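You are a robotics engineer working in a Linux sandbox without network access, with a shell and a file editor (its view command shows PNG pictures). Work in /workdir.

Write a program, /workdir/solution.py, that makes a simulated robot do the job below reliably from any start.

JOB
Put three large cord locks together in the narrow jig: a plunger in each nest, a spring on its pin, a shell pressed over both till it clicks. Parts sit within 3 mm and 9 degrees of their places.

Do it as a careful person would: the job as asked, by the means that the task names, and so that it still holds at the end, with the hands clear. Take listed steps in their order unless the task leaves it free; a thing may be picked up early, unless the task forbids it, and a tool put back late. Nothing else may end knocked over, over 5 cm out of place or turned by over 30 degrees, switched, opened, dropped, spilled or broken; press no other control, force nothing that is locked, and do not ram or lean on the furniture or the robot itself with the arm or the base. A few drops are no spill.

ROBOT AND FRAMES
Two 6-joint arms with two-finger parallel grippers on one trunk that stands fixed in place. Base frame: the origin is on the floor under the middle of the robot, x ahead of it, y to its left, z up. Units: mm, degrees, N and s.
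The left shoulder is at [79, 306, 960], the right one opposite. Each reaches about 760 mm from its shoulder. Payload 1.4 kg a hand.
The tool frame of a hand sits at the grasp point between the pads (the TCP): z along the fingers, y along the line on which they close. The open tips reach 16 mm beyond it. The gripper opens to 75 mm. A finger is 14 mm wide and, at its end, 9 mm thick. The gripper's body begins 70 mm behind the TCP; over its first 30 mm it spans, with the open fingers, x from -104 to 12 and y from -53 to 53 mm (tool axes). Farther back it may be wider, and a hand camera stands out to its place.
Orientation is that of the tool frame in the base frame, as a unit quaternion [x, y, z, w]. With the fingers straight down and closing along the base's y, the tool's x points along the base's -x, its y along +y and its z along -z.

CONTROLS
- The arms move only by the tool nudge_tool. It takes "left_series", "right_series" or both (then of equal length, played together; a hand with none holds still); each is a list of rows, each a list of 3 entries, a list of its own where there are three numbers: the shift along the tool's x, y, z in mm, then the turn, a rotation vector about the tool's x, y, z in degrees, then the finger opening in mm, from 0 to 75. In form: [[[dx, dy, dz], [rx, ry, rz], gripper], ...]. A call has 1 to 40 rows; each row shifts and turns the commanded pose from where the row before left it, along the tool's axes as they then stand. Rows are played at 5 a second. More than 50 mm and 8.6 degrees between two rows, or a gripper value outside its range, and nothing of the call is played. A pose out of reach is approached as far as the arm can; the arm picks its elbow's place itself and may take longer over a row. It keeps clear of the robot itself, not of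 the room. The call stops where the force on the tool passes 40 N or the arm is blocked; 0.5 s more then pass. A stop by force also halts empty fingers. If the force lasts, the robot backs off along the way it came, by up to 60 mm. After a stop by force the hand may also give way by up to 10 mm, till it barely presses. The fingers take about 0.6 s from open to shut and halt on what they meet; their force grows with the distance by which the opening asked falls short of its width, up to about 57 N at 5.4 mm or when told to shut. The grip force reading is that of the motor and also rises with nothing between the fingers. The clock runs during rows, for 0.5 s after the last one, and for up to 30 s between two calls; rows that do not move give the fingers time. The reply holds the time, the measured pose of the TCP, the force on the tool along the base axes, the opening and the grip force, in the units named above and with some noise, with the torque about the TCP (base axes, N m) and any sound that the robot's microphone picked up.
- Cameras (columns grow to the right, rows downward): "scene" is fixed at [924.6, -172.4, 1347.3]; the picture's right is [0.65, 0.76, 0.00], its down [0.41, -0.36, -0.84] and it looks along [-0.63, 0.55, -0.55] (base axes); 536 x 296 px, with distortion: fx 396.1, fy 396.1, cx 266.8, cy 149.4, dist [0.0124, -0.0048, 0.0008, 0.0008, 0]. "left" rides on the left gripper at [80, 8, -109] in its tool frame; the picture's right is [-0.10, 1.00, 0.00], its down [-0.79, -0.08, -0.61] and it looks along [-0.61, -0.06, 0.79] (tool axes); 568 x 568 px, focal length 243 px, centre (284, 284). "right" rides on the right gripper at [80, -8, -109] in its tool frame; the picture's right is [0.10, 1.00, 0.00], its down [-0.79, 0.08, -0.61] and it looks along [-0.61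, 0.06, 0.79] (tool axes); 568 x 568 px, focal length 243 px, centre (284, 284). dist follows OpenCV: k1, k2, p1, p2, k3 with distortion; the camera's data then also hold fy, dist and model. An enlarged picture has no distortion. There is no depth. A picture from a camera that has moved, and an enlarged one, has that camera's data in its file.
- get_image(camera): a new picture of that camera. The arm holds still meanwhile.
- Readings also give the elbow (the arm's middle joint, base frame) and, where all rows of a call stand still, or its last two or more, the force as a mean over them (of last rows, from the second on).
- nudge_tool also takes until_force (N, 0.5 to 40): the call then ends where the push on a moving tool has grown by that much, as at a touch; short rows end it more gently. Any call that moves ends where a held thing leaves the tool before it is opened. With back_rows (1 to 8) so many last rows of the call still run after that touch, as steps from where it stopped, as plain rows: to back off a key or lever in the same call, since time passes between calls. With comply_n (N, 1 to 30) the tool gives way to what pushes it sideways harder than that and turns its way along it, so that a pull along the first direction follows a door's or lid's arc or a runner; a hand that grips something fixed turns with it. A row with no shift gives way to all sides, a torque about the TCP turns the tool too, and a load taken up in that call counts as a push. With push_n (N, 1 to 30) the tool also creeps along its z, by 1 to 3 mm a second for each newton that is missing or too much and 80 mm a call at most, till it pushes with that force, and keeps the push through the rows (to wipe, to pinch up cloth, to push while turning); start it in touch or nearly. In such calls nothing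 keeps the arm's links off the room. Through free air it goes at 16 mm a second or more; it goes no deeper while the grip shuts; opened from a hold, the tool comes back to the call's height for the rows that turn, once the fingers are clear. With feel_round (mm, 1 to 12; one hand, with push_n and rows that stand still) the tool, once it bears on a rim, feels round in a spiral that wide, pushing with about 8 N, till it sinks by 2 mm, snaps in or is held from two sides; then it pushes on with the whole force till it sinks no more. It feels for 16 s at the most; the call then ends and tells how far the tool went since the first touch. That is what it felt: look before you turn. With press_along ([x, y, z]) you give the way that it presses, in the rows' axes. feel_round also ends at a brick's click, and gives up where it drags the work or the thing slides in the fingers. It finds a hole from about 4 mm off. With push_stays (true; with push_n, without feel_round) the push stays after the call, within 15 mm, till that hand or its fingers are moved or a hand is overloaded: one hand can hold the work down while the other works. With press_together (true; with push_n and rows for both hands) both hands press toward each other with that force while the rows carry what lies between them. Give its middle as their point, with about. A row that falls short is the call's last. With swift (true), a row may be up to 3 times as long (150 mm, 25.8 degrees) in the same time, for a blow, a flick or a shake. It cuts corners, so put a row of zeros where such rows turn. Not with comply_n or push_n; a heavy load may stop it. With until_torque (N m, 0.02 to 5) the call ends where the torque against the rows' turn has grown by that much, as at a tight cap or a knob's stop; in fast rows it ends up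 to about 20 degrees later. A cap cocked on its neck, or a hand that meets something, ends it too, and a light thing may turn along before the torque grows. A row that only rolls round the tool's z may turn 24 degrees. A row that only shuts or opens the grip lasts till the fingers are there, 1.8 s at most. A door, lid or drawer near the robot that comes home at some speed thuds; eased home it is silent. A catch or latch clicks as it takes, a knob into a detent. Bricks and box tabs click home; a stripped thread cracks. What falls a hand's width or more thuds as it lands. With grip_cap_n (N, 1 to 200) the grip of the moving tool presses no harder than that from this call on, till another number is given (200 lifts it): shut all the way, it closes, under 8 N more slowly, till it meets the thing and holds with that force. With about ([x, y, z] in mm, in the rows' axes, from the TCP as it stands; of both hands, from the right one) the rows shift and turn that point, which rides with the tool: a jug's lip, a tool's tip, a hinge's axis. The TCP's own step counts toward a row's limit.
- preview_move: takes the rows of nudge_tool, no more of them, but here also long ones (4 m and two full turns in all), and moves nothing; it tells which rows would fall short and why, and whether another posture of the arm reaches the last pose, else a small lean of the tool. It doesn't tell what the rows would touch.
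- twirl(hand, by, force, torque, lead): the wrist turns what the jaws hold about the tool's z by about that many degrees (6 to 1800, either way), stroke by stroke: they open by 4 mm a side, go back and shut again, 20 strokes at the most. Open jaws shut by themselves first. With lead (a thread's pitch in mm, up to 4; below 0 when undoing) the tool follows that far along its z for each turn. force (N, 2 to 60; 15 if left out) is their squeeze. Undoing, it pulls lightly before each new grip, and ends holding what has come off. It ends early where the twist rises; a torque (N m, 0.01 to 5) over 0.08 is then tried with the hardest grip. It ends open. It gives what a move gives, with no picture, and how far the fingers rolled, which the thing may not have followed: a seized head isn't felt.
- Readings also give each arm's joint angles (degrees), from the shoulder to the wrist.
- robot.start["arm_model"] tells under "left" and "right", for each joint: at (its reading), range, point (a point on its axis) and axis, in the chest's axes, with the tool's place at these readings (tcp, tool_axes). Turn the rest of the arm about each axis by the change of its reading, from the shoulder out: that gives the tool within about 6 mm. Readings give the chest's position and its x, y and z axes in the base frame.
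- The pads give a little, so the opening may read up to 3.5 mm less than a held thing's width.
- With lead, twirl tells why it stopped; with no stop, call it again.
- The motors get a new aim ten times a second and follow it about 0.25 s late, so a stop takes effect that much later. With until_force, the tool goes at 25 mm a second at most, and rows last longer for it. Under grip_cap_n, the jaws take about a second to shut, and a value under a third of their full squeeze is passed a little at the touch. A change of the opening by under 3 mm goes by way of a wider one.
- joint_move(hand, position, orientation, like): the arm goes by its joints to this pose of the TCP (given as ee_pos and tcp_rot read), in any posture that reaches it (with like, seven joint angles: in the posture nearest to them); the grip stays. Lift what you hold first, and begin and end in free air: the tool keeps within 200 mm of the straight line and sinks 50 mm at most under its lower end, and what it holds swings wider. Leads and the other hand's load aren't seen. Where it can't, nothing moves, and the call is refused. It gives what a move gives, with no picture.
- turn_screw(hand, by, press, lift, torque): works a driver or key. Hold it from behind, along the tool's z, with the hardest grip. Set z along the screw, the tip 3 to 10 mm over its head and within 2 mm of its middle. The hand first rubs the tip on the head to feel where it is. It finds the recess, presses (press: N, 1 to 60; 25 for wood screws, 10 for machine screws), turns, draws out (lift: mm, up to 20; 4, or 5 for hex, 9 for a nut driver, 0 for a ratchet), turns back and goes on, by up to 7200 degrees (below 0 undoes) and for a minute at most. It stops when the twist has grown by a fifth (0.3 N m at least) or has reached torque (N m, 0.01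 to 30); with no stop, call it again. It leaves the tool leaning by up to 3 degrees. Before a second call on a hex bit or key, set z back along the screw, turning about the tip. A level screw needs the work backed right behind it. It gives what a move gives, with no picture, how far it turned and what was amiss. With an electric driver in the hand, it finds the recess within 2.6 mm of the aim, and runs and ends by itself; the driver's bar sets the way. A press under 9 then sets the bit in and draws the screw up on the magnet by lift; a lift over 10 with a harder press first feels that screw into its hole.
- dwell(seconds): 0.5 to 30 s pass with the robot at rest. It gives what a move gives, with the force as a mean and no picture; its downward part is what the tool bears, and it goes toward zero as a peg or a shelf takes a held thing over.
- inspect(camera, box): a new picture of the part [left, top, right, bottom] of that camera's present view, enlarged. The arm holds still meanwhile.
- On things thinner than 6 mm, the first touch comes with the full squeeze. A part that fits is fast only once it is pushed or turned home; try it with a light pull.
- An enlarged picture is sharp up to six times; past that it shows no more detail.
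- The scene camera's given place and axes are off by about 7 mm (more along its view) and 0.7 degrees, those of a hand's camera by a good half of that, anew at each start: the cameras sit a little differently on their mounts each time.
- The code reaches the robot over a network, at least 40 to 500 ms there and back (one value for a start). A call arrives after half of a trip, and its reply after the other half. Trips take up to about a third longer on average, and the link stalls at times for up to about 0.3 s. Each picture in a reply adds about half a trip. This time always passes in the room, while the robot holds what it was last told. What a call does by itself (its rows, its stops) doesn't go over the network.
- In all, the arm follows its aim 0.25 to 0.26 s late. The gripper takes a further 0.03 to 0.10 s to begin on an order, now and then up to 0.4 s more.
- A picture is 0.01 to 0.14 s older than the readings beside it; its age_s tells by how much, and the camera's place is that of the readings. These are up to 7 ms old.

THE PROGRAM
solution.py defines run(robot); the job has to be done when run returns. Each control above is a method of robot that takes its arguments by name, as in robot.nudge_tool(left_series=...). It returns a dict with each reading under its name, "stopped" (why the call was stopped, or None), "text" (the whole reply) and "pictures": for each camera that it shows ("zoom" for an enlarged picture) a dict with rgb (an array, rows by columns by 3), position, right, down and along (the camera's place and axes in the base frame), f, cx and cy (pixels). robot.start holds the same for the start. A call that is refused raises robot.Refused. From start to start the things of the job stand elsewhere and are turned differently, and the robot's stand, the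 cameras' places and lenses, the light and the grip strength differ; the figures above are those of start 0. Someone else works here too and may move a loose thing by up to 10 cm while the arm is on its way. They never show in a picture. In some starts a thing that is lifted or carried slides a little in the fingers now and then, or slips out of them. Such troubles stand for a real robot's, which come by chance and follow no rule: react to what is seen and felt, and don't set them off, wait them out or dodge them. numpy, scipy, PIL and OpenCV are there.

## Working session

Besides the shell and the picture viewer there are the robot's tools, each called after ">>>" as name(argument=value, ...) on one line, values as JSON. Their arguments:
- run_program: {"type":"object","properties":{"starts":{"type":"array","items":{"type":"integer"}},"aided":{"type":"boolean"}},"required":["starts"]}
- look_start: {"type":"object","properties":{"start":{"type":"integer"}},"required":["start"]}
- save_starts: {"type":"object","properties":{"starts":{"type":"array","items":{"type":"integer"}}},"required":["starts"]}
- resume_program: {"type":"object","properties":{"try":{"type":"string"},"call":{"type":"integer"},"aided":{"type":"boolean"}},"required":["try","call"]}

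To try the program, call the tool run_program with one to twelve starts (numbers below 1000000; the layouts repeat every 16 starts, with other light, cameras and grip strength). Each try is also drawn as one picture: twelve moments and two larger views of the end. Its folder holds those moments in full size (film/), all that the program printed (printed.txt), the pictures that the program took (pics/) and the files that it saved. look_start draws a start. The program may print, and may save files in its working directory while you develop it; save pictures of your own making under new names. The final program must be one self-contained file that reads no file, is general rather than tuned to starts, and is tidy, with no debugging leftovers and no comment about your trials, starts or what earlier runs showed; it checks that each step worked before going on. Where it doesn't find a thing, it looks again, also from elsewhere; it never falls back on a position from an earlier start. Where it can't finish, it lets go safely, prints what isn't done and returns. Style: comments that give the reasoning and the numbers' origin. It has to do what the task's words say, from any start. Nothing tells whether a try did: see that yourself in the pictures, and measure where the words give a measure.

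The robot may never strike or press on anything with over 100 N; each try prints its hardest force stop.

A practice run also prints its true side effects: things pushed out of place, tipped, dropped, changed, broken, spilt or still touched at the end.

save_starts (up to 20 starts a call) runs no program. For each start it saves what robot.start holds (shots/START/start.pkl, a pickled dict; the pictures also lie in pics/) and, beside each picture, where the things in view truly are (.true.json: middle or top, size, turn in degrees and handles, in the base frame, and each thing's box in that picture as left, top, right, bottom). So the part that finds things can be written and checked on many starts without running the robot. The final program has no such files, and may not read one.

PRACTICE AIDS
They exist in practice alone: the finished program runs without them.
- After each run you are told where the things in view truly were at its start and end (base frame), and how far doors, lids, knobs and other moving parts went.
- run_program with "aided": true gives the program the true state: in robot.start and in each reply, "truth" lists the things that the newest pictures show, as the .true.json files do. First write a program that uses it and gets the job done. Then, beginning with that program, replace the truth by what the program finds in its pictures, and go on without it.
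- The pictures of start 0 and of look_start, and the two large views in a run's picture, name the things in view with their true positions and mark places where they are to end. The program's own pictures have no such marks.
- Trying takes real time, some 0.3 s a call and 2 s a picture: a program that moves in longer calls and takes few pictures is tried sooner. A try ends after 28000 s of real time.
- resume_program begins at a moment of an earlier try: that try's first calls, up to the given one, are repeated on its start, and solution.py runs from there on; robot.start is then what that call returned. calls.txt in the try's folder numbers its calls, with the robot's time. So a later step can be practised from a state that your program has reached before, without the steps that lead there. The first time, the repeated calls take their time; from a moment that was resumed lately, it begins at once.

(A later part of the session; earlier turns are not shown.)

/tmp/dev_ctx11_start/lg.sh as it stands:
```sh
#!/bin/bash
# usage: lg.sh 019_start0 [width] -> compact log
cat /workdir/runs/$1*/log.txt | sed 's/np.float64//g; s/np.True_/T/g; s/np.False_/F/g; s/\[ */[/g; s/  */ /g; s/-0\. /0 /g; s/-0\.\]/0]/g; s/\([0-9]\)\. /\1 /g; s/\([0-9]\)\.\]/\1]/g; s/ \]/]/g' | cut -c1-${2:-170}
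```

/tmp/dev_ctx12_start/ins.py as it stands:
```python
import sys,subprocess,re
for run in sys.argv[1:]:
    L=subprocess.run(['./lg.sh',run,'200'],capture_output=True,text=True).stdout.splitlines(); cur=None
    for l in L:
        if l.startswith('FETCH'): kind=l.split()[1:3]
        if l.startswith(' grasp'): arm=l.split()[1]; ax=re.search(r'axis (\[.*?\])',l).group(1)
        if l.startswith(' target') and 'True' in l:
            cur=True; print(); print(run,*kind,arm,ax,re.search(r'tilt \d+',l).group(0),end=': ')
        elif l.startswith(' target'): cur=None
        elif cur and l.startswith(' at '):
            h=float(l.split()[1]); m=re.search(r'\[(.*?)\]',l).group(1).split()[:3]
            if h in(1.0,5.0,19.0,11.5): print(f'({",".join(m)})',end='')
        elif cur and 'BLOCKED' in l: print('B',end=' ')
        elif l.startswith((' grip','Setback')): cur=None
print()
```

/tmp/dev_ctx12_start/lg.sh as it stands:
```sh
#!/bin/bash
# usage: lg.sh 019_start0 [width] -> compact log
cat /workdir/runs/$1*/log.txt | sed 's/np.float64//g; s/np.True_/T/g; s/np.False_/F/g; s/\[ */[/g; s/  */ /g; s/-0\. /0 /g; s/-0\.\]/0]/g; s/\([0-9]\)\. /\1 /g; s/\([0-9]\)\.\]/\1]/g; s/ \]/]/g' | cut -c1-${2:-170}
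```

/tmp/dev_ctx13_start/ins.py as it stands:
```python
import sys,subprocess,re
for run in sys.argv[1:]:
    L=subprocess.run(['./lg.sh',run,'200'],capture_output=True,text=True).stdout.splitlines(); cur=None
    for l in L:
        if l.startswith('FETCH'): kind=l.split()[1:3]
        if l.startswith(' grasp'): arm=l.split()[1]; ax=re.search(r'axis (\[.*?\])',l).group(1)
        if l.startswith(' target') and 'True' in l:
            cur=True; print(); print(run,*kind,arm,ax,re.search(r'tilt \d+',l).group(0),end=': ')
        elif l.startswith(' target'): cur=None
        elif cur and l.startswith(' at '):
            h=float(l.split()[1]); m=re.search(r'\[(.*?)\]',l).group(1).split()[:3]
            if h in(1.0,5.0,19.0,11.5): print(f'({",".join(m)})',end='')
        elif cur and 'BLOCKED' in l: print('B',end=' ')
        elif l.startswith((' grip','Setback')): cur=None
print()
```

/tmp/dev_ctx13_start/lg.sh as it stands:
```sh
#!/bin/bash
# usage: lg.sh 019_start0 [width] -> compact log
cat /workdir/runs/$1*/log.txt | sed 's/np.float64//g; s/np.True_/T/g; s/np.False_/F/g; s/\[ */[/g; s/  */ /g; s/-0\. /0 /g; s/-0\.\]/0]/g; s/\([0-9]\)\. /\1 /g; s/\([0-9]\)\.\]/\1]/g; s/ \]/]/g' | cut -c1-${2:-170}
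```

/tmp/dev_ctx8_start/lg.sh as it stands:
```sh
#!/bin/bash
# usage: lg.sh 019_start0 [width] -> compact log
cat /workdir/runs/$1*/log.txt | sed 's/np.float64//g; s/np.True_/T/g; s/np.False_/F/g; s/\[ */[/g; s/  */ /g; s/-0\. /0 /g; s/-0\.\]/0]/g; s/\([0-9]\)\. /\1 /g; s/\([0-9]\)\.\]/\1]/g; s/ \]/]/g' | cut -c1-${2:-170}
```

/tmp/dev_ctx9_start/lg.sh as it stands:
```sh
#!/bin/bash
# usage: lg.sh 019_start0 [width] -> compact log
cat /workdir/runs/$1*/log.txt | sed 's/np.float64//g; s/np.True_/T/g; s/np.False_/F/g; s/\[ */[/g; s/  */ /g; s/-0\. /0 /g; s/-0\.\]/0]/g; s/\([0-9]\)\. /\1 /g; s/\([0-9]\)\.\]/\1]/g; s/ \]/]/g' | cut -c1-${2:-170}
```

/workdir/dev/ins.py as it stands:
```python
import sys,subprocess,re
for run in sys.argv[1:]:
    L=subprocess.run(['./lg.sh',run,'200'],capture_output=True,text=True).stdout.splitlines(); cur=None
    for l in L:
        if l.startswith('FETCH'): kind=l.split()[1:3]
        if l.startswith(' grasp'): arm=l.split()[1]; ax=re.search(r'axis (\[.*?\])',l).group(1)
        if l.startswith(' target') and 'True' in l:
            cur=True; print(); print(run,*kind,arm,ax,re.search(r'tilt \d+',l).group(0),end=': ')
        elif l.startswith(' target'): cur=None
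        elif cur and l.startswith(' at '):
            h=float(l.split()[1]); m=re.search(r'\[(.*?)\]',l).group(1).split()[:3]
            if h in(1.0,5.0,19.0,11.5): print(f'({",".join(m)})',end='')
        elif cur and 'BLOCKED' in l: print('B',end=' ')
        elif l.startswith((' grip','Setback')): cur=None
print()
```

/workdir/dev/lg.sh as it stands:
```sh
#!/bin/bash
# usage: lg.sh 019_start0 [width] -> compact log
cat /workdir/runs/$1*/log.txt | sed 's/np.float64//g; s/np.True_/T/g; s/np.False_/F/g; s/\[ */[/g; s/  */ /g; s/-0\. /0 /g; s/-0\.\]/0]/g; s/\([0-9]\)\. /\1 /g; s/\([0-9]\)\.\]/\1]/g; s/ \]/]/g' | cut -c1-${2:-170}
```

```bash
cd /workdir/dev; python ins.py 035_start41 035_start43; ./lg.sh 035_start41 170 | grep -v "^ fix\|^ obs\|^ seek\|^ at\|^ bear\|^ slide\|^ bias\|^ spring?\|^ examine" | sed -n 1,170p
```

```text
035_start41 plunger 0 left [0 -1 0] tilt 23: (0.3,0.4,1.7)
035_start41 spring 0 left [1 -0.2 0] tilt 18: (0.3,0,0.5)
035_start41 shell 0 left [1 0 0] tilt 38: (0,0.1,2)(-0.9,1.4,0.5)
035_start41 plunger 1 left [0 1 0] tilt 30: (0.9,0.4,1.7)
035_start41 plunger 2 left [0 -1 0] tilt 42: (1.3,0.4,2.3)
035_start41 spring 1 left [0.8 0.6 0] tilt 30: (1.5,0.4,0.2)
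035_start41 spring 2 left [1 -0.2 0] tilt 42: (3.8,1.7,2.8)B (0.9,0,0.7)
035_start41 shell 1 left [0 1 0] tilt 59: (0,0.3,0.1)(-0.2,1.4,-0.9)
035_start41 shell 2 left [0 -1 0] tilt 46: (1.2,0,-0.2)(1,-0.1,-0.3)
035_start43 plunger 0 left [0 -1 0] tilt 27: (-0.3,0.3,0.5)
035_start43 spring 0 left [0.8 0.6 0] tilt 19: (-1.1,-0.8,1.1)
035_start43 shell 0 left [0 1 0] tilt 24: (-0.7,-0.2,-0.8)(-0.6,-0.3,-0.8)
035_start43 plunger 1 left [0 -1 0] tilt 21: (0,0.4,1)
035_start43 plunger 2 left [0 -1 0] tilt 29: (0.5,0.5,1.3)
035_start43 spring 1 left [0 1 0] tilt 25: (0.2,-0.6,0)
035_start43 spring 2 left [0.8 0.6 0] tilt 22: (0.1,-0.1,-1.1)
035_start43 shell 1 left [0 1 0] tilt 37: (0.5,0.4,0.1)(-0.9,0,-0.3)
035_start43 shell 2 left [1 0 0] tilt 59: 
035_start43 shell 2 left [0 -1 0] tilt 30: (0.5,-0.3,-0.2)(-0.1,-0.5,-0.7)
 grip 1 14 13.6 
 grip 4 14 13.9 
survey 11 [626 184 740] board [0.6 -139 0] leaflet [-26.8 229.9 0] cpu 14
order ['pl0', 'sp0', 'sh0', 'pl1', 'pl2', 'sp1', 'sp2', 'sh1', 'sh2'] cpu 1
review t=10
 note 30 cpu 26 unsure set()
 found shell [145.4 -219.2 14.1] up [0.1 0 1] doubt 0.0 nest None home False
 found shell [131.9 -86.5 6.5] up [0 1 0] doubt 0.0 nest None home False
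 found shell [-48.1 -45.1 14] up [0 0 1] doubt 0.0 nest None home False
 found plunger [21.2 -230.5 3.1] up [0 1 0] doubt 0.0 nest None home False
 found plunger [-265.2 -106.4 11.4] up [0 0 1] doubt 0.0 nest None home False
 found plunger [46.5 -247.7 11.4] up [0 0 1] doubt 0.0 nest None home False
 found spring [-97.2 -78.9 17.4] up [0 0 1] doubt 0.0 nest None home False
 found spring [63.9 -282.8 8.4] up [0 0 1] doubt 0.0 nest None home False
 found spring [-159.5 -81.9 8.4] up [0 0 1] doubt 0.0 nest None home False
FETCH plunger 0 t=10 call 30
 grasp left cost 0.2 (seat 0.0) [46.5 -247.7 11.4] axis [0 -1 0] tilt 24 rough False stroke None cpu 0
 confirm 38 plunger [46.8 -247.9 11.9] up [0 0 1] doubt 0.0 nest None home False moved [0 -0.3 0.5]
 grasp left cost 0.1 (seat 0.0) [46.8 -247.9 11.9] axis [0 -1 0] tilt 24 rough False stroke None cpu 0
 grip 45 0 5.3 
 target t=90 final True [-68.5 0 28.8] up [0 0 1] tilt 23 cpu 0
 grip 59 14.3 14.4 
FETCH spring 0 t=115 call 62
 grasp left cost 0.0 (seat 0.0) [-159.5 -81.9 8.4] axis [0.8 0.6 0] tilt 18 rough False stroke None cpu 1
 confirm 68 spring [-160 -81.9 8.3] up [0 0 1] doubt 0.0 nest None home False moved [-0.3 0.3 -0.1]
 grasp left cost 0.0 (seat 0.0) [-160 -81.9 8.3] axis [1 -0.2 0] tilt 18 rough False stroke None cpu 0
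 BLOCKED
 grip 91 0 3.6 
 target t=171 final True [-68.3 0.2 40.2] up [0 0 1] tilt 18 cpu 0
 grip 118 12.6 12.9 
FETCH shell 0 t=228 call 121
 grasp left cost 3.9 (seat 1.3) [-48.1 -45.1 14] axis [0 1 0] tilt 29 rough False stroke None cpu 0
 confirm 127 shell [-48.6 -44.8 13.6] up [0.1 0 1] doubt 0.0 nest None home False moved [-0.1 0.5 -0.4]
 grasp left cost 4.3 (seat 1.3) [-48.6 -44.8 13.6] axis [0 -1 0] tilt 29 rough False stroke None cpu 0
 BLOCKED
 BLOCKED
 BLOCKED
Setback: the fingers did not get round the shell
FETCH shell 0 t=303 call 156
 grasp left cost 5.7 (seat 1.3) [145.4 -219.2 14.1] axis [1 0 0] tilt 39 rough False stroke None cpu 0
 confirm 162 shell [145.1 -219.2 13.9] up [0.1 0 1] doubt 0.0 nest None home False moved [-0.2 0.2 -0.1]
 grasp left cost 5.7 (seat 1.3) [145.1 -219.2 13.9] axis [1 0 0] tilt 40 rough False stroke None cpu 0
 grip 169 0 40.4 
 target t=330 final True [-68.1 0.2 37.9] up [0 0 1] tilt 38 cpu 0
 grip 197 49.4 49.3 
FETCH plunger 1 t=392 call 200
 grasp left cost 3.9 (seat 0.1) [-265.2 -106.4 11.4] axis [0 1 0] tilt 30 rough False stroke None cpu 0
 confirm 206 plunger [-265.1 -106.6 11.4] up [0 0 1] doubt 0.0 nest None home False moved [-0.1 -0.1 0]
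 grasp left cost 3.8 (seat 0.1) [-265.1 -106.6 11.4] axis [0 1 0] tilt 30 rough False stroke None cpu 0
 BLOCKED
 grip 221 0 5.3 
 target t=433 final True [0 0 28.8] up [0 0 1] tilt 30 cpu 0
 grip 248 14.3 14.4 
FETCH plunger 2 t=489 call 251
 grasp right cost 17.1 (seat 0.9) [21.2 -230.5 3.1] axis [-1 0 0] tilt 60 rough False stroke None cpu 18
 confirm 260 plunger [20 -228.1 3.5] up [0 1 0] doubt 0.0 nest None home False moved [0.9 2.5 0.4]
 grasp right cost 16.9 (seat 0.9) [20 -228.1 3.5] axis [-1 0 0] tilt 60 rough False stroke None cpu 0
 grip 271 0 29.6 
 target t=555 final False [-50 -259 11.4] up [0 0 1] tilt 30 cpu 1
 grip 284 38.6 38.6 
 confirm 289 plunger [-50.7 -258.2 11.5] up [0 0 1] doubt 0.0 nest None home False moved [-0.1 0.9 -1.3]
FETCH plunger 2 t=582 call 289
 grasp left cost 1.3 (seat 0.9) [-50.7 -258.2 11.5] axis [0 -1 0] tilt 42 rough False stroke None cpu 0
 confirm 298 plunger [-50.6 -258.3 11.8] up [0 0 1] doubt 1.6 nest None home False moved [0 -0.2 0.3]
 grasp left cost 3.0 (seat 0.9) [-50.6 -258.3 11.8] axis [0 -1 0] tilt 42 rough False stroke None cpu 0
 grip 305 0 5.3 
 target t=625 final True [68.5 0 28.8] up [0 0 1] tilt 42 cpu 0
 grip 323 14.3 14.2 
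FETCH spring 1 t=659 call 326
 grasp left cost 0.2 (seat 0.1) [63.9 -282.8 8.4] axis [0.9 0.5 0] tilt 30 rough False stroke None cpu 0
 confirm 332 spring [63.5 -282.9 8.3] up [0 0 1] doubt 0.0 nest None home False moved [-0.3 0.2 0]
 grasp left cost 0.2 (seat 0.1) [63.5 -282.9 8.3] axis [0.8 0.6 0] tilt 30 rough False stroke None cpu 0
 grip 342 0 3.9 
 target t=688 final True [-0.5 -0.1 40.2] up [0 0 1] tilt 30 cpu 0
 grip 361 12.9 12.5 
FETCH spring 2 t=723 call 364
 grasp left cost 0.9 (seat 0.4) [-97.2 -78.9 17.4] axis [1 -0.2 0] tilt 42 rough False stroke None cpu 0
 confirm 370 spring [-97.9 -78.2 17.2] up [0 0 1] doubt 0.0 nest None home False moved [0 1 -0.2]
 grasp left cost 0.8 (seat 0.4) [-97.9 -78.2 17.2] axis [1 -0.2 0] tilt 42 rough False stroke None cpu 0
 grip 384 0 3.7 
 target t=767 final True [67.9 -0.3 40.3] up [0 0 1] tilt 42 cpu 0
 BLOCKED
 grip 414 12.7 12.7 
FETCH shell 1 t=825 call 417
 grasp left cost 13.7 (seat 1.2) [-48.5 -44.7 13.3] axis [0 -1 0] tilt 49 rough False stroke None cpu 10
 confirm 423 shell [-48.6 -44.7 13.5] up [0.1 0 1] doubt 0.0 nest None home False moved [-0.1 0.1 0.2]
 grasp left cost 11.5 (seat 1.2) [-48.6 -44.7 13.5] axis [0 -1 0] tilt 32 rough False stroke None cpu 0
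 BLOCKED
 BLOCKED
 BLOCKED
Setback: the fingers did not get round the shell
FETCH shell 1 t=915 call 456
 grasp left cost 17.9 (seat 1.2) [-48.4 -44.8 13.3] axis [0 -1 0] tilt 31 rough False stroke None cpu 10
 confirm 462 shell [-48.6 -44.7 13.5] up [-0.1 0 1] doubt 0.0 nest None home False moved [-0.1 0.2 0.2]
 grasp left cost 17.8 (seat 1.2) [-48.6 -44.7 13.5] axis [0 1 0] tilt 29 rough False stroke None cpu 0
 BLOCKED
 BLOCKED
 BLOCKED
Setback: the fingers did not get round the shell
FETCH shell 1 t=980 call 484
 grasp left cost 23.0 (seat 1.2) [-48.6 -44.7 13.4] axis [0 1 0] tilt 52 rough False stroke None cpu 13
 confirm 490 shell [-48.6 -44.7 13.5] up [-0.1 0 1] doubt 0.0 nest None home False moved [-0.1 0 0.1]
 grasp left cost 23.1 (seat 1.2) [-48.6 -44.7 13.5] axis [0 1 0] tilt 52 rough False stroke None cpu 0
 grip 497 0 11.4 
 target t=1020 final True [0.1 0 38.2] up [0 0 1] tilt 59 cpu 0
 grip 533 20.3 20.5 
FETCH shell 2 t=1096 call 536
 grasp left cost 46.2 (seat 2.0) [131.9 -86.5 6.5] axis [0 0 -1] tilt 45 rough True stroke None cpu 15
 confirm 542 shell [131.5 -86.8 6.7] up [0 1 0] doubt 0.0 nest None home False moved [-0.4 0.1 0.2]
 grasp left cost 48.7 (seat 2.0) [131.5 -86.8 6.7] axis [0 0 1] tilt 42 rough True stroke None cpu 3
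 grip 553 0 26.4 
 target t=1154 final False [-125 -259 6.5] up [0 1 0] tilt 42 cpu 1
 grip 565 35.4 35.3 
 confirm 570 shell [-122.3 -259.4 6.9] up [0 1 0] doubt 0.0 nest None home False moved [0.8 -0.4 0.2]
FETCH shell 2 t=1179 call 570
 grasp left cost 18.4 (seat 2.1) [-122.3 -259.4 6.9] axis [1 0 0] tilt 24 rough False stroke None cpu 11
 confirm 576 shell [-122.2 -259.7 6.6] up [0 1 0] doubt 0.0 nest None home False moved [-0.1 -0.3 -0.3]
 grasp left cost 18.4 (seat 2.1) [-122.2 -259.7 6.6] axis [1 0 0] tilt 23 rough False stroke None cpu 0
 grip 583 0 40.3 
 target t=1221 final False [-5 -259 14] up [0 0 1] tilt 63 cpu 1
 grip 595 49.3 49.4 
 confirm 600 shell [-1.9 -261.1 14.3] up [0.1 0 1] doubt 0.0 nest None home False moved [0.9 -2 0.8]
FETCH shell 2 t=1244 call 600
 grasp left cost 2.4 (seat 2.1) [-1.9 -261.1 14.3] axis [0 -1 0] tilt 38 rough False stroke None cpu 0
 confirm 606 shell [-2 -261.1 14.3] up [0.1 0 1] doubt 0.0 nest None home False moved [-0.1 0.1 0]
 grasp left cost 2.3 (seat 2.1) [-2 -261.1 14.3] axis [0 -1 0] tilt 38 rough False stroke None cpu 0
 grip 613 0 11.7 
 target t=1275 final True [68 0 38.2] up [0 0 1] tilt 46 cpu 0
 grip 643 20.6 20.4 
review t=1344
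 note 666 cpu 22 unsure set()
All three cord locks are put together.
END 667 1385.3
```

```bash
cd /workdir/dev; ./lg.sh 035_start41 170 | awk '/FETCH spring 0/{c=1} /FETCH shell 0 t=303/{c=0} c' | grep -v "^ seek" | cut -c1-150;  ./lg.sh 035_start41 170 | awk '/FETCH shell 1 t=825/{c=1} /target t=1020/{c=0} c' | grep " at \|BLOCK" | cut -c1-150
```

```text
FETCH spring 0 t=115 call 62
 grasp left cost 0.0 (seat 0.0) [-159.5 -81.9 8.4] axis [0.8 0.6 0] tilt 18 rough False stroke None cpu 1
 fix 64 left 0.89
 obs 68 jigo75 brdo92 fngs92 | tool [-0.4 -1.4 0.3] [0.4 -0.4 0.2] m-0.5+0.5
 obs 68 spo99 sps100
 confirm 68 spring [-160 -81.9 8.3] up [0 0 1] doubt 0.0 nest None home False moved [-0.3 0.3 -0.1]
 grasp left cost 0.0 (seat 0.0) [-160 -81.9 8.3] axis [1 -0.2 0] tilt 18 rough False stroke None cpu 0
 fix 70 left 0.85
 obs 73 jigo- brdo80 fngs88 sps97 spo100 | tool [0.6 -1.8 -0.4] [0.4 -1 0] m-0.4+0.4
 at 13.1 miss [-2.7 0 -0.2 -0.8 0.3 0.5] side -2.5 F2 n1 
 obs 77 jigo- brdo80 fngs89 sps91 spo100 m-0.3+0.5
 at 13.1 miss [-0.7 -0.1 -0.3 -0.1 0.4 -0.1] side -0.6 F1 n2 
 obs 80 jigo- brdo82 fngs86 sps95 spo100 m-0.2+0.4
 at 0.0 miss [-0.9 1.9 -0.5 -0.2 0.6 0] side -0.8 F2 n1 
 BLOCKED
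 obs 84 jigo- brdo89 fngs88 sps92 spo100 m-0.2+0.2
 at 13.1 miss [-1.4 1 -0.2 -0.1 0.7 0.1] side -1.3 F2 n1 
 obs 87 jigo- brdo88 fngs89 sps95 spo100 m-0.2+0.3
 at 13.1 miss [-1 0.1 -1 0 0.9 -0.1] side -0.6 F2 n1 
 obs 90 jigo- brdo87 fngs90 sps100 spo100 m-0.1+0.4
 at 0.0 miss [-1 1.1 -0.4 0.2 1 -0.1] side -0.8 F2 n1 
 grip 91 0 3.6 
 obs 94 jigo- brdo86 fngs90 sps- spo100 m-0.1-0.1
 target t=171 final True [-68.3 0.2 40.2] up [0 0 1] tilt 18 cpu 0
 fix 96 left 0.8
 obs 98 jigo82 brdo84 fngs0 pls98 plo94 sps87 spo100 m-0.2-0.7
 obs 101 jigo83 brdo80 fngs0 pls98 plo93 sps100 spo80 m-0.2-0.4
 at 12.3 miss [1 1.1 2.2 0.2 -0.5 0.3] side 0.3 F1 n1 
 obs 104 jigo84 brdo80 fngs0 pls97 plo93 sps100 spo92 m-0.1-0.0
 at 12.3 miss [1 -0.1 0.5 0.1 -0.5 0.3] side -0.6 F1 n1 
 obs 108 jigo83 brdo78 fngs0 pls97 plo95 sps100 spo83 m-0.1+0.2
 at 12.3 miss [1.3 -0.7 2 -0.1 0 0.2] side -1.3 F-0 n2 
 obs 114 jigo81 brdo82 fngs0 pls96 plo93 sps100 spo91 | sp [0.4 0 0.8] [0 0 0] m-0.2-0.0
 at 12.3 miss [0.6 0.7 0.1 -0.1 -0.1 0.3] side 0.2 F0 n4 
 obs 117 jigo80 brdo78 fngs0 m-0.1-0.0
 at 5.0 miss [0.3 0 0.5 -0.2 0 0.3] side -0.1 F-0 n1 
 grip 118 12.6 12.9 
 obs 121 jigo82 brdo89 fngs0 m-0.2-0.2
 obs 121 jigo82 brdo88 fngs0 pls98 plo91 m-0.2-0.2
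 spring? True [0.98 0.98 0.97 0 0 0.03 0]
 examine 121 0 [('plunger', True, False, '[0.4 0 -0.5]'), ('spring', True, False, '[0.3 0.2 -0.5]')]
FETCH shell 0 t=228 call 121
 grasp left cost 3.9 (seat 1.3) [-48.1 -45.1 14] axis [0 1 0] tilt 29 rough False stroke None cpu 0
 fix 123 left 0.83
 obs 127 jigo89 brdo75 fngs90 m-0.1-0.1
 obs 127 sho100 shs99 | sh [0.3 1.8 -0.5] [1.2 6.6 7.7]
 confirm 127 shell [-48.6 -44.8 13.6] up [0.1 0 1] doubt 0.0 nest None home False moved [-0.1 0.5 -0.4]
 grasp left cost 4.3 (seat 1.3) [-48.6 -44.8 13.6] axis [0 -1 0] tilt 29 rough False stroke None cpu 0
 obs 130 jigo90 brdo60 fngs92 shs99 sho99 m-0.2-0.2
 at 23.2 miss [-2.7 -1.6 0.1 0.7 -0.2 -0.1] side -1.2 F2 n1 
 obs 134 jigo89 brdo63 fngs93 shs100 sho99 m-0.2-0.3
 at 23.2 miss [-1.7 -0.6 0.2 0.6 0 -0.1] side -0.3 F1 n2 
 obs 137 jigo85 brdo71 fngs98 shs100 sho94 | tool [0.6 -0.8 1.3] [0.2 -0.4 0] m-0.2+0.3
 at 0.0 miss [-4 -0.7 -3.9 0.2 -1 -0.1] side -0.4 F11 n1 
 BLOCKED
 obs 141 jigo90 brdo63 fngs92 shs99 sho99 m-0.1-0.1
 at 23.2 miss [-0.4 0 0.3 0.3 -0.1 -0.1] side 0.1 F1 n1 
 obs 144 jigo86 brdo72 fngs99 shs98 sho97 | tool [0.4 -1.4 1.7] [0.3 -0.5 -0.1] m-0.1+0.4
 at 0.0 miss [-5.3 -0.6 -3.8 -0.1 -1.4 0] side -0.2 F12 n1 
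 BLOCKED
 obs 148 jigo89 brdo62 fngs92 shs99 sho99 m-0.1-0.1
 at 23.2 miss [-0.9 -1 0 0.3 0.2 0.1] side -0.9 F1 n1 
 obs 151 jigo90 brdo61 fngs89 shs100 sho99 m-0.1+0.1
 at 23.2 miss [-0.5 -0.3 0 0.3 0 -0.1] side -0.2 F1 n1 
 obs 154 jigo85 brdo70 fngs99 shs100 sho94 m-0.1+0.3
 at 0.0 miss [-3.5 -0.6 -4 0 -0.4 0.1] side -0.4 F10 n1 
 BLOCKED
Setback: the fingers did not get round the shell
 at 23.2 miss [-0.5 -1.9 0.2 0.5 0 -0.1] side -1.8 F2 n1 
 at 23.2 miss [0.6 -0.1 -0.4 0.2 0 -0.4] side -0.2 F2 n1 
 at 0.0 miss [-3.2 -0.6 -3.2 -0.3 -0.6 -0.2] side -0.4 F9 n1 
 BLOCKED
 at 23.2 miss [-0.6 0.5 -0.1 -0.3 -0.3 -0.4] side 0.6 F2 n1 
 at 0.0 miss [-4 0.1 -3.6 -0.9 -0.9 -0.1] side 0.4 F8 n1 
 BLOCKED
 at 23.2 miss [-0.5 -1 -1.6 -1 -0.4 -0.1] side -1.1 F2 n1 
 at 23.2 miss [0 -1.1 -0.2 0.6 0.1 -0.4] side -1.0 F1 n1 
 at 23.2 miss [-0.5 -0.1 0.1 0.6 -0.2 -0.6] side -0.0 F2 n1 
 at 0.0 miss [-3.9 -0.4 -3.5 0 -0.9 -0.4] side -0.2 F10 n1 
 BLOCKED
 at 23.2 miss [-1.8 -0.2 -0.6 -0.2 0.1 -0.2] side -0.0 F1 n1 
 at 0.0 miss [-3.4 -0.5 -3.6 -0.5 -1.2 -0.1] side -0.3 F9 n1 
 BLOCKED
 at 23.2 miss [-1.4 -0.8 -0.5 -0.3 -0.1 0] side -0.6 F1 n1 
 at 0.0 miss [-0.9 -0.7 -3.5 -0.7 -0.2 0.1] side -0.9 F8 n1 
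 BLOCKED
 at 23.2 miss [-0.6 -0.3 0.1 -0.5 0.1 0] side -0.2 F2 n1 
 at 0.0 miss [-3.5 -0.6 -3.5 -0.7 -0.8 0] side -0.4 F8 n1 
 BLOCKED
 at 19.3 miss [-0.9 -0.8 1.9 0 -0.6 -0.2] side -0.4 F3 n1 
 at 0.0 miss [-1.2 -0.7 -0.2 -0.1 -0.2 -0.1] side -0.6 F4 n1 
```

```bash
cd /workdir; ls; ls runs | tail -8; cd dev; wc -l p[0-9]*_*.py; cat mk.sh; cat e20.py
```

```text
__pycache__
data
dev
pics
runs
shots
solution.py
start0
032_start0
032_start16
033_start0
033_start16
034_start53
034_start60
035_start41
035_start43
    93 p1_geom.py
    91 p2_shape.py
   213 p3_models.py
   373 p4_fit.py
    96 p5_kin.py
   341 p6_arm.py
   142 p7_space.py
   246 p8_find.py
   290 p90_plan.py
   353 p91_bench.py
   455 p92_job.py
  2693 total
#!/bin/bash
# usage: mk.sh eN.py  -> experiment build ; mk.sh -> final build
cd /workdir/dev
if [ -n "$1" ]; then cat p[0-9]*_*.py x_rec.py x_exp.py "$@" > ../solution.py; else cat p[0-9]*_*.py > ../solution.py; fi
python -m py_compile ../solution.py
class _Enough(BaseException): pass
def limited(job, seconds, setbacks):
    real = Job.advance
    def adv(s):
        if _R[0].t > seconds or sum(s.setbacks.values()) > setbacks: print('LIMIT'); _b.print('LIMIT'); raise _Enough()
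        return real(s)
    Job.advance = adv
    try: job.work()
    except _Enough: pass
    job.finish()
    import resource
    print('END', _R[0].n, _R[0].t); _b.print('calls', _R[0].n, 'time', _R[0].t, 'setbacks', dict(job.setbacks), 'MB', resource.getrusage(0).ru_maxrss // 1024, 'cpu', round(_time.process_time()))
def run(robot, old=None):
    limited(begin(robot, old), 2300, 9)
```

```bash
cd /workdir/dev; cat p92_job.py
```

```text
# ----------------------------------------------------------------------------
# Taking and placing.
# ----------------------------------------------------------------------------
# Where a part pauses on its way down: mm over its place, and how far its lower end may be off there
# (x, y, z in mm, then degrees). Just before it enters, the limits are about half of what the chamfers
# take up. Once it is in, only its height counts. No step is long enough to press hard if it is blocked.
ANY = np.inf
STAGES = {
    PLUNGER: [(10.0, (1.5, 1.2, 1.5, 2.0, 2.5, 2.0)), (1.0, (3.0, 3.0, 3.2, 8, 8, 8))],
    SPRING: [(12.3, (1.2, 1.2, 1.5, 3.0, 3.0, ANY)), (SPRING.drop, (2.5, 2.5, 2.0, 12, 12, ANY))],
    SHELL: [(27.4, (1.5, 1.2, 1.5, 2.0, 2.5, 1.5)), (19.0, (2.5, 2.0, 2.5, 4, 4, 3)),
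            (11.5, (ANY, ANY, 2.0, ANY, ANY, ANY)), (4.0, (ANY, ANY, 3.0, ANY, ANY, ANY))],
}
# Where to try, in mm outward and sideways. A spring finds its pin from 1.3 mm off; a shell finds its
# plunger from 0.9 mm across the jig and 2.5 mm along it. A hand that touches gives way outward
# by itself, so it is better to err inward.
SEARCH = (-0.5, 0), (-1.5, 0), (0.5, 0), (-0.5, 0), (-2.5, 0), (-0.5, -1.2), (-0.5, 1.2), (1.5, 0)
# A shell clicks at 4 to 8 N.
PUSHES = 10, 16, 22


def lowest(T, shape):
    return apply(T, shape.corners)[:, 2].min()


def highest(T, shape):
    return apply(T, shape.corners)[:, 2].max()


class Job:
    def __init__(self, robot):
        self.bench = Bench(robot)
        self.order = [(kind, nest) for nest in NESTS for kind in KINDS]
        self.setbacks = collections.Counter()    # by nest
        self.nest = self.planner = None       # of the present step
        self.arm = self.held = None           # the arm at work, and the part in its hand
        self.hold = None                      # where a standing spring was when the fingers shut on it
        self.offers = 0                       # how often that part has been brought to its nest
        self.failed = []                      # grasps that came to nothing: the arm and the tool's pose

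    # --- Guiding the hand by eye --------------------------------------------
    def expect(self, body, shaken):
        """Allow for how a body may have moved since the last look."""
        if body is self.held and self.hold is not None:
            # Between the fingers too little of it shows to tell its tilt. It only slides along itself.
            cov = spread([0.4, 0.05, 0.4], 0.1)
            cov[:3, :3] += np.outer(self.hold[:3, 2], self.hold[:3, 2]) * 2 ** 2
            body.reset(self.hold @ shift(0, 0, miss(self.hold, body.local)[2]), cov)
        elif body is self.held:
            # It may slide and turn between the pads. Held by its round ends, it may also roll between them.
            cov, thin = spread([0.4, 0.03, 0.4], [0.1, 1.5, 0.1]), body.local[:3, 1]
            cov[3:, 3:] += np.outer(thin, thin) * (0.5 * DEG * (body.kind is not SPRING)) ** 2
            body.reset(body.local, body.cov + cov * (1 + shaken) ** 2)
        else:
            body.loosen([0.15, 0.15, 0.03], [0.3, 0.3, 0.01 if body.kind is SPRING else 0.5])

    def watch(self, bodies, shaken=False):
        """Look with the hand's camera and the scene camera, and fit the hand and these bodies anew.

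        Returns the hand's view. `shaken` allows for a carry since the last look.
        """
        bench, arm, held = self.bench, self.arm, self.held
        if held and arm.empty:
            raise Mishap(f'the {held.kind.name} is no longer in the hand')
        middle = np.mean([apply(arm.tool.T, FINGER_TIP * Z)] + [b.T[:3, 3] for b in bodies], 0)
        own, scene = views = arm.look(middle, 45), bench.scene.look(middle, 40)
        for body in bodies:
            self.expect(body, shaken)
        seen = bench.locate(arm, views, 2 + 2 * shaken, bodies)
        if held in bodies and (support := seen[own, held] or 0) < 0.7:
            frames = [arm.tool.T] + [held.T] * int(held.kind is not SPRING and abs(held.local[1, 1]) < 0.5)
            share, T = max((seek_in_plane(views, held.kind, held.T, frame, 10, 48, bench.besides(held))
                            for frame in frames), key=lambda found: found[0])
            # Against the white leaflet a spring shows poorly wherever it is thought to be.
            if share > max(support + 0.2 * (held.kind is SPRING), 0.6):
                held.reset(inv(arm.tool.T) @ T, spread([1, 0.3, 1], [1, 3, 1]))
                if self.hold is not None and (np.abs(miss(self.hold, held.local)) > (3, 3, 9, 15, 15, ANY)).any():
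                    self.hold = None
                self.expect(held, False)
                seen = bench.locate(arm, views, 0, bodies)
        for body in bodies:
            results = [seen[view, body] for view in views]
            if not any(results) and (body is held or results != [None, None]):
                bench.unsure |= {body.nest} - {None}
                raise Mishap(f'the {body.kind.name} is not where it should be')
        return own

    def approach(self, goal, point, axes, stages, leeway, pace, look):
        """Bring a point of the hand down in stages to goal(height), and check it by eye at each.

        At the first stage it tries till it is within a leeway across the arm's plane. If it is out of
        bounds at a later one, it goes back up and returns False.
        """
        arm, key = self.arm, stages[:3][-1][0]

        def aim(height):
            return arm.raked(goal(key), point, height - key) if height > key else goal(height)

        def within(height, limits):
            frame = pose(axes(), apply(aim(height), point))
            actual = arm.tool.T @ inv(aim(height)) @ frame
            if height < top:
                # What has come down a little too far was at least not blocked.
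                actual[2, 3] = max(actual[2, 3], frame[2, 3])
            return np.abs(miss(frame, actual) / limits).max() < 1

        top, limits = stages[0]
        for attempt in range(8):
            arm.land(aim(top), point, leeway + (attempt == 0))
            look(0)
            # The joints' jitter is of the order of the limits, so these widen a little with each try.
            more = 1 + 0.12 * attempt
            if within(top, more * np.array(limits)) and abs(arm.aside(aim(top), point)) < more * leeway:
                break
        else:
            raise Mishap('the hand did not get to its place')
        for stage, (height, limits) in enumerate(stages[1:], 1):
            arm.descend(lambda above: aim(height + above), point, pace)
            look(stage)
            if not within(height, limits):
                arm.rise(top - height)
                return False
        return True

    def hover(self, tool, least):
        """Travel to at least so high over a pose, and as high as it takes to be 8 mm clear of all."""
        bench, arm = self.bench, self.arm
        tools = np.array([shift(0, 0, least + more) @ tool for more in range(0, 50, 5)])
        clear = bench.space().hand(tools, hand_balls(round(arm.opening))).min(0)
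        goal = tools[np.where([arm.solve(T)[1] > 2 * DEG for T in tools], clear, -99).argmax()]
        way = gap(goal, arm.tool.T)
        if norm(way[:2]) > 10 or not -10 < way[2] < 15 or norm(way[3:]) > 10 * DEG:
            bench.travel(arm, arm.joints(goal))
            bench.fix(arm)

    # --- Taking ---------------------------------------------------------------
    def grudge(self, arm, part, tools):
        """Further costs for grasps: where one has failed, other parts and other grasps go first."""
        costs = np.zeros(len(tools))
        for other, T in self.failed:
            if norm(apply(T, FINGER_TIP * Z) - part.T[:3, 3]) < 25:
                costs += 1 + 5 * (other is arm) * ((tools[:, :3, :3] * T[:3, :3]).sum((1, 2)) > 1 + 2 * np.cos(20 * DEG))
        return costs

    def confirm(self, part):
        """Identify a loose part anew, from close by and from two sides."""
        bench, arm = self.bench, self.arm
        bench.track()
        views = arm.look(part.T[:3, 3], 55), bench.scene.look(part.T[:3, 3], 40)
        bench.locate(arm, views, 4)
        arm.sync()
        shown = [p.n / max(p.whole, 1) for p in (Probe(view, part, bench.things, 2, 3.0) for view in views)]
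        if max(shown) < 0.4:
            # So little of it can only tell whether it is still as it was.
            part.reset(part.T, lying_spread(part.kind, part.T[:3, :3], 1.5, 4))
            if max(support or 0 for support in observe([(view, part, 2) for view in views], bench.things)) < 0.7:
                raise Mishap(f'the {part.kind.name} is hidden from both cameras')
            return part
        bench.parts.remove(part)
        found = identify(views[::1 if shown[0] > 0.7 * shown[1] else -1], part.T[:3, 3],
                         [SPRING] if part.kind is SPRING else [PLUNGER, SHELL], bench.levels, bench.things, part)
        if found is None:
            bench.ghosts.append(part)
            bench.stale = True
            raise Mishap(f'the {part.kind.name} does not lie where it was seen')
        bench.parts.append(found)
        observe([(view, found, 0) for view in views], bench.things)
        return found

    def reach_for(self, grasp):
        """Bring the open hand over a part. Returns how far the fingertips are to go below its top."""
        part, self.arm = grasp.part, grasp.arm
        self.bench.introduce(self.arm)
        tool = part.T @ grasp.grip
        space = self.bench.space(without=[part], nest=part.nest)
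        for play in (6.0, 4.5, grasp.play) if grasp.stroke is None else [grasp.play]:
            self.arm.opening = min(grasp.span + 2 * play, 75)
            if (space.hand(tool[None], hand_balls(grasp.span, play))[:, 0]
                    >= np.minimum(space.hand(tool[None], hand_balls(grasp.span, grasp.play))[:, 0], 4) - 0.01).all():
                break
        depth = highest(part.T, part.shape) - lowest(tool, finger_shape(self.arm.opening)) + 1.5
        self.hover(tool, depth + 20)
        return depth

    def fetch(self, kind, nest):
        """Take up a part for this step: a loose one, or the one that does not sit right in the nest."""
        bench, part = self.bench, self.bench.seated(kind, nest)
        if not part and not any(p.doubt < 5 for p in bench.loose(kind)):
            bench.review(8)
            if bench.unsure:
                return
        parts = [part] if part else bench.loose(kind)
        if not parts:
            raise Mishap(f'no {kind.name} was found')
        self.planner = Planner(bench, kind, nest)
        if not part and self.planner.last.min() > 3 * REGRASP and (blocker := self.planner.blocker()):
            # This one is taken first, if only to be set down elsewhere.
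            parts, kind = [blocker], blocker.kind
            self.planner = Planner(bench, kind, nest, parts)
        grasp = self.planner.grasp(parts, self.grudge)
        if grasp is None:
            bench.stale = True
            raise Mishap(f'no way was found to take a {kind.name}')
        attempt = grasp.arm, grasp.part.T @ grasp.grip
        try:
            self.reach_for(grasp)
            if not part:
                part = self.confirm(grasp.part)
                plan = self.planner.grasp([part], self.grudge) if part.kind is kind and not bench.stale else None
                if plan is None or plan.cost > grasp.cost + 2 + 8 * (len(parts) == 1):
                    return
                grasp = plan
            self.take(grasp)
        except Mishap:
            self.failed.append(attempt)
            bench.unsure |= {grasp.part.nest} - {None}
            raise

    def take(self, grasp):
        arm, part, kind = grasp.arm, grasp.part, grasp.part.kind
        depth = self.reach_for(grasp)

        def goal(height):
            return shift(0, 0, height) @ part.T @ grasp.grip

        # The pads have 10 mm to catch the part with; a spring is only 5 wide.
        slack, play = 1.8 if kind is SPRING else 2.2, (arm.opening - grasp.span) / 2
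        stages = [(depth + 2, (2.5, max(play - 2, 1), 2.5, 4, 5, 4)), (0, (slack, 1.8, 2.0, 3, 4, 3))]
        if not any(self.approach(goal, 12 * Z, lambda: goal(0)[:3, :3], stages, min(0.3 * play, 1.0), 1.5,
                                 lambda stage: self.watch([part])) for _ in range(3)):
            raise Mishap(f'the fingers did not get round the {kind.name}')
        if grasp.stroke is not None:
            self.bench.stale = True
            # A millimetre too deep makes 3 to 4 N.
            arm.slide(Z * (goal(0)[2, 3] - arm.tool.T[2, 3] - 1))
            arm.slide(grasp.stroke)
            arm.rise(20)
            return
        before = inv(arm.tool.T) @ part.T
        arm.grip(0)
        if arm.empty or arm.width > (grasp.span if grasp.rough else grasp.width) + 1.5:
            raise Mishap(f'the grip is not as wide as the {kind.name}')
        # The pads centre the part and square it up.
        if arm.width < grasp.width + 1.5:
            across = before[:3, :3] @ grasp.axis
            before = pose(swing(across, Y * np.sign(across[1])) @ before[:3, :3], before[:3, 3])
        before[1, 3] = 0
        self.hold = before if kind is SPRING and abs(part.T[2, 2]) > 0.5 and not grasp.rough else None
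        part.parent, self.held, self.offers = arm.tool, part, 0
        part.reset(before, spread([1.0, 0.2, 1.0], [1.0, 3.0, 1.0]) * (9 if grasp.rough else 1))
        if kind is SHELL and part.nest is not None and (
                part.clicked or miss(self.bench.seat(kind, part.nest), part.T)[2] < 4):
            self.press()
        else:
            part.nest, part.home = None, False
            arm.rise(depth + 12)
            self.watch([part], True)

    # --- Placing --------------------------------------------------------------
    def deliver(self):
        """Put the held part in its nest. If that cannot be done with this hold, set it down for another."""
        wanted = (self.held.kind, self.nest) in self.next_steps() and self.nest not in self.bench.unsure
        self.offers += 1
        if self.offers > 6:
            self.put_away()
            return
        target, final = self.planner.target(self.arm, self.held, 0 if wanted and self.offers <= 3 else np.inf)
        if final:
            self.insert(target)
        else:
            self.set_down(target)

    def lower(self, place, stages, leeway, below=()):
        """Carry the held part to place() and bring it down there in stages.

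        If it comes to rest on the way, the eyes may be a little off: the next tries are round about.
        """
        bench, arm, part, first = self.bench, self.arm, self.held, self.held.local

        def goal(height):
            return shift(offset + height * Z) @ place() @ inv(part.local)

        def look(stage):
            # In the plunger's notch a spring is too well hidden to be fitted.
            view = self.watch([part] * (part.kind is not SPRING) if stage else [*below, part], stage is None)
            if norm(miss(first, part.local)[3:]) > 9:
                raise Mishap(f'the {part.kind.name} has turned in the fingers')
            if part.kind is SHELL and below and not stage:
                if spring_shows(view, below[0], bench.besides(below[0])) is False:
                    bench.unsure.add(self.nest)
                    raise Mishap('the spring is not on its pin')

        offset = np.zeros(3)
        self.hover(goal(0), stages[0][0] + 14)
        look(None)
        out = unit((place()[:3, 3] - arm.chain.points[0]) * [1, 1, 0])
        if part.kind is not SPRING:
            out = bench.jig.T[:3, 1] * np.copysign(1, bench.jig.T[:3, 1] @ out)
        for outward, sideways in SEARCH:
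            offset = outward * out + sideways * np.cross(Z, out)
            foot = apply(inv(goal(0)), place()[:3, 3] + offset - part.kind.height(place()[:3, :3]) * Z)
            if self.approach(goal, foot, lambda: bench.jig.T[:3, :3], stages, leeway, 0.6, look):
                return
        raise Mishap(f'the {part.kind.name} did not go in')

    def insert(self, target):
        bench, part, kind, nest = self.bench, self.held, self.held.kind, self.nest
        twin = inv(bench.seat(kind, nest)) @ target
        bench.served.add((kind, nest))
        self.lower(lambda: bench.seat(kind, nest) @ twin, STAGES[kind], 0.45,
                   [] if kind is PLUNGER else [bench.seated(PLUNGER, nest)])
        part.nest = nest
        if kind is SHELL:
            self.press()
        else:
            self.let_go()
            bench.examine(nest, self.arm)

    def press(self):
        """Push the held shell down, harder step by step till it clicks, and let go."""
        arm, shell = self.arm, self.held
        arm.sounds.clear()
        arm.slide(-Z * max(miss(self.bench.seat(SHELL, shell.nest), shell.T)[2] - 1.5, 0))
        push = 0
        for harder in PUSHES:
            if not shell.clicked and arm.load < PUSHES[-1] or not push:
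                arm.bear_down(push, harder)
                push = harder
                shell.clicked |= any(word in sound for sound in arm.sounds for word in ('snap', 'click'))
        arm.bear_down(push, 0)
        self.let_go()
        self.bench.examine(shell.nest, arm)

    def set_down(self, target):
        part = self.held
        self.lower(lambda: target, [(5.0, (8, 8, 2.0, 3, 3, ANY))], 5.0)
        self.arm.slide(-Z * (lowest(part.T, part.shape) - TABLE - 0.3))
        self.let_go()
        self.confirm(part)

    def put_away(self):
        """Set down by touch what the hand holds, as it is, on the nearest free spot."""
        bench, arm = self.bench, self.arm
        base, tip = arm.chain.points[0], apply(arm.tool.T, FINGER_TIP * Z)
        tools = []
        for spot in bench.free_spots():
            turn = screw(Z, tip, heading(spot - base) - heading(tip - base))
            tools.append(shift(spot + 6 * Z - tip) @ turn @ arm.tool.T)
        tools = np.array(tools)
        costs = tool_costs(arm, tools, round(arm.width + 1), bench.space(), bench.scene.node.T[:3, 3], 1.0)
        self.hover(tools[costs.argmin()], 40)
        while arm.load < TOUCH and lowest(arm.tool.T, finger_shape(arm.width)) > TABLE + 4:
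            arm.slide(-2.5 * Z)
        self.let_go()
        bench.stale = True

    def let_go(self):
        arm, part = self.arm, self.held
        T = part.T
        self.bench.unsure |= {part.nest} - {None}
        part.parent = self.held = None
        part.reset(T, spread(1, 3))
        arm.grip(arm.width + 9)
        arm.rise(highest(T, part.shape) - lowest(arm.tool.T, finger_shape(arm.width)) + 14)

    # --- The whole job --------------------------------------------------------
    def recover(self):
        """Get the hand into free air after a mishap, and find out whether it still holds its part."""
        bench, arm, part = self.bench, self.arm, self.held
        if arm is None:
            return
        if part and part.nest is not None:
            self.let_go()
        elif not part and not arm.empty:
            arm.grip(arm.width + 6)
        arm.rise(max(TABLE + 60 - lowest(arm.tool.T, finger_shape(arm.width)), 0) + 15 * (part is not None))
        if self.held and arm.empty:
            bench.parts.remove(part)
            bench.unsure |= bench.nests_near(part.T[:3, 3], 30)
            bench.stale, self.held = True, None
        elif self.held:
            self.offers += 1
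            if self.offers <= 6:
                bench.fix(arm)
                self.watch([part], True)

    def undone(self):
        return [step for step in self.order if not (self.bench.seated(*step) and self.bench.seated(*step).home)]

    def next_steps(self):
        """The first open step of each nest, in order. A nest that keeps giving trouble waits, then is given up."""
        firsts = {}
        for kind, nest in self.undone():
            firsts.setdefault(nest, (kind, nest))
        return sorted((step for step in firsts.values() if self.setbacks[step[1]] < 20),
                      key=lambda step: self.setbacks[step[1]] // 5)

    def advance(self):
        """Do the next thing that is due. Returns False if there is none."""
        bench = self.bench
        if bench.leaflet is None:
            if self.setbacks[None] >= 3:
                return False
            bench.survey()
            self.order = best_order(bench)
        elif self.held:
            self.deliver()
        elif bench.unsure:
            bench.examine(min(bench.unsure))
        elif bench.stale:
            bench.review(4)
        elif self.next_steps():
            kind, self.nest = self.next_steps()[0]
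            self.fetch(kind, self.nest)
        else:
            return False
        return True

    def work(self):
        troubled = checked = False
        for _ in range(200):
            try:
                if troubled:
                    self.recover()
                troubled = False
                if not self.advance():
                    if checked:
                        return
                    self.bench.stale = checked = True
            except Exception as trouble:
                print('Setback:', trouble)
                troubled = True
                self.setbacks[self.nest] += 1
                if sum(self.setbacks.values()) > 60:
                    return

    def finish(self):
        """Leave both hands empty and out of the way, and tell what is not done."""
        for step in (self.recover, lambda: self.held and self.put_away(), self.bench.park):
            try:
                step()
            except Exception as trouble:
                print('While clearing away:', trouble)
        for kind, nest in self.undone():
            print(f'Not done: the {kind.name} of nest {nest + 1}.')
        if not self.undone():
            print('All three cord locks are put together.')


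def run(robot):
    job = Job(robot)
    job.work()
    job.finish()
```

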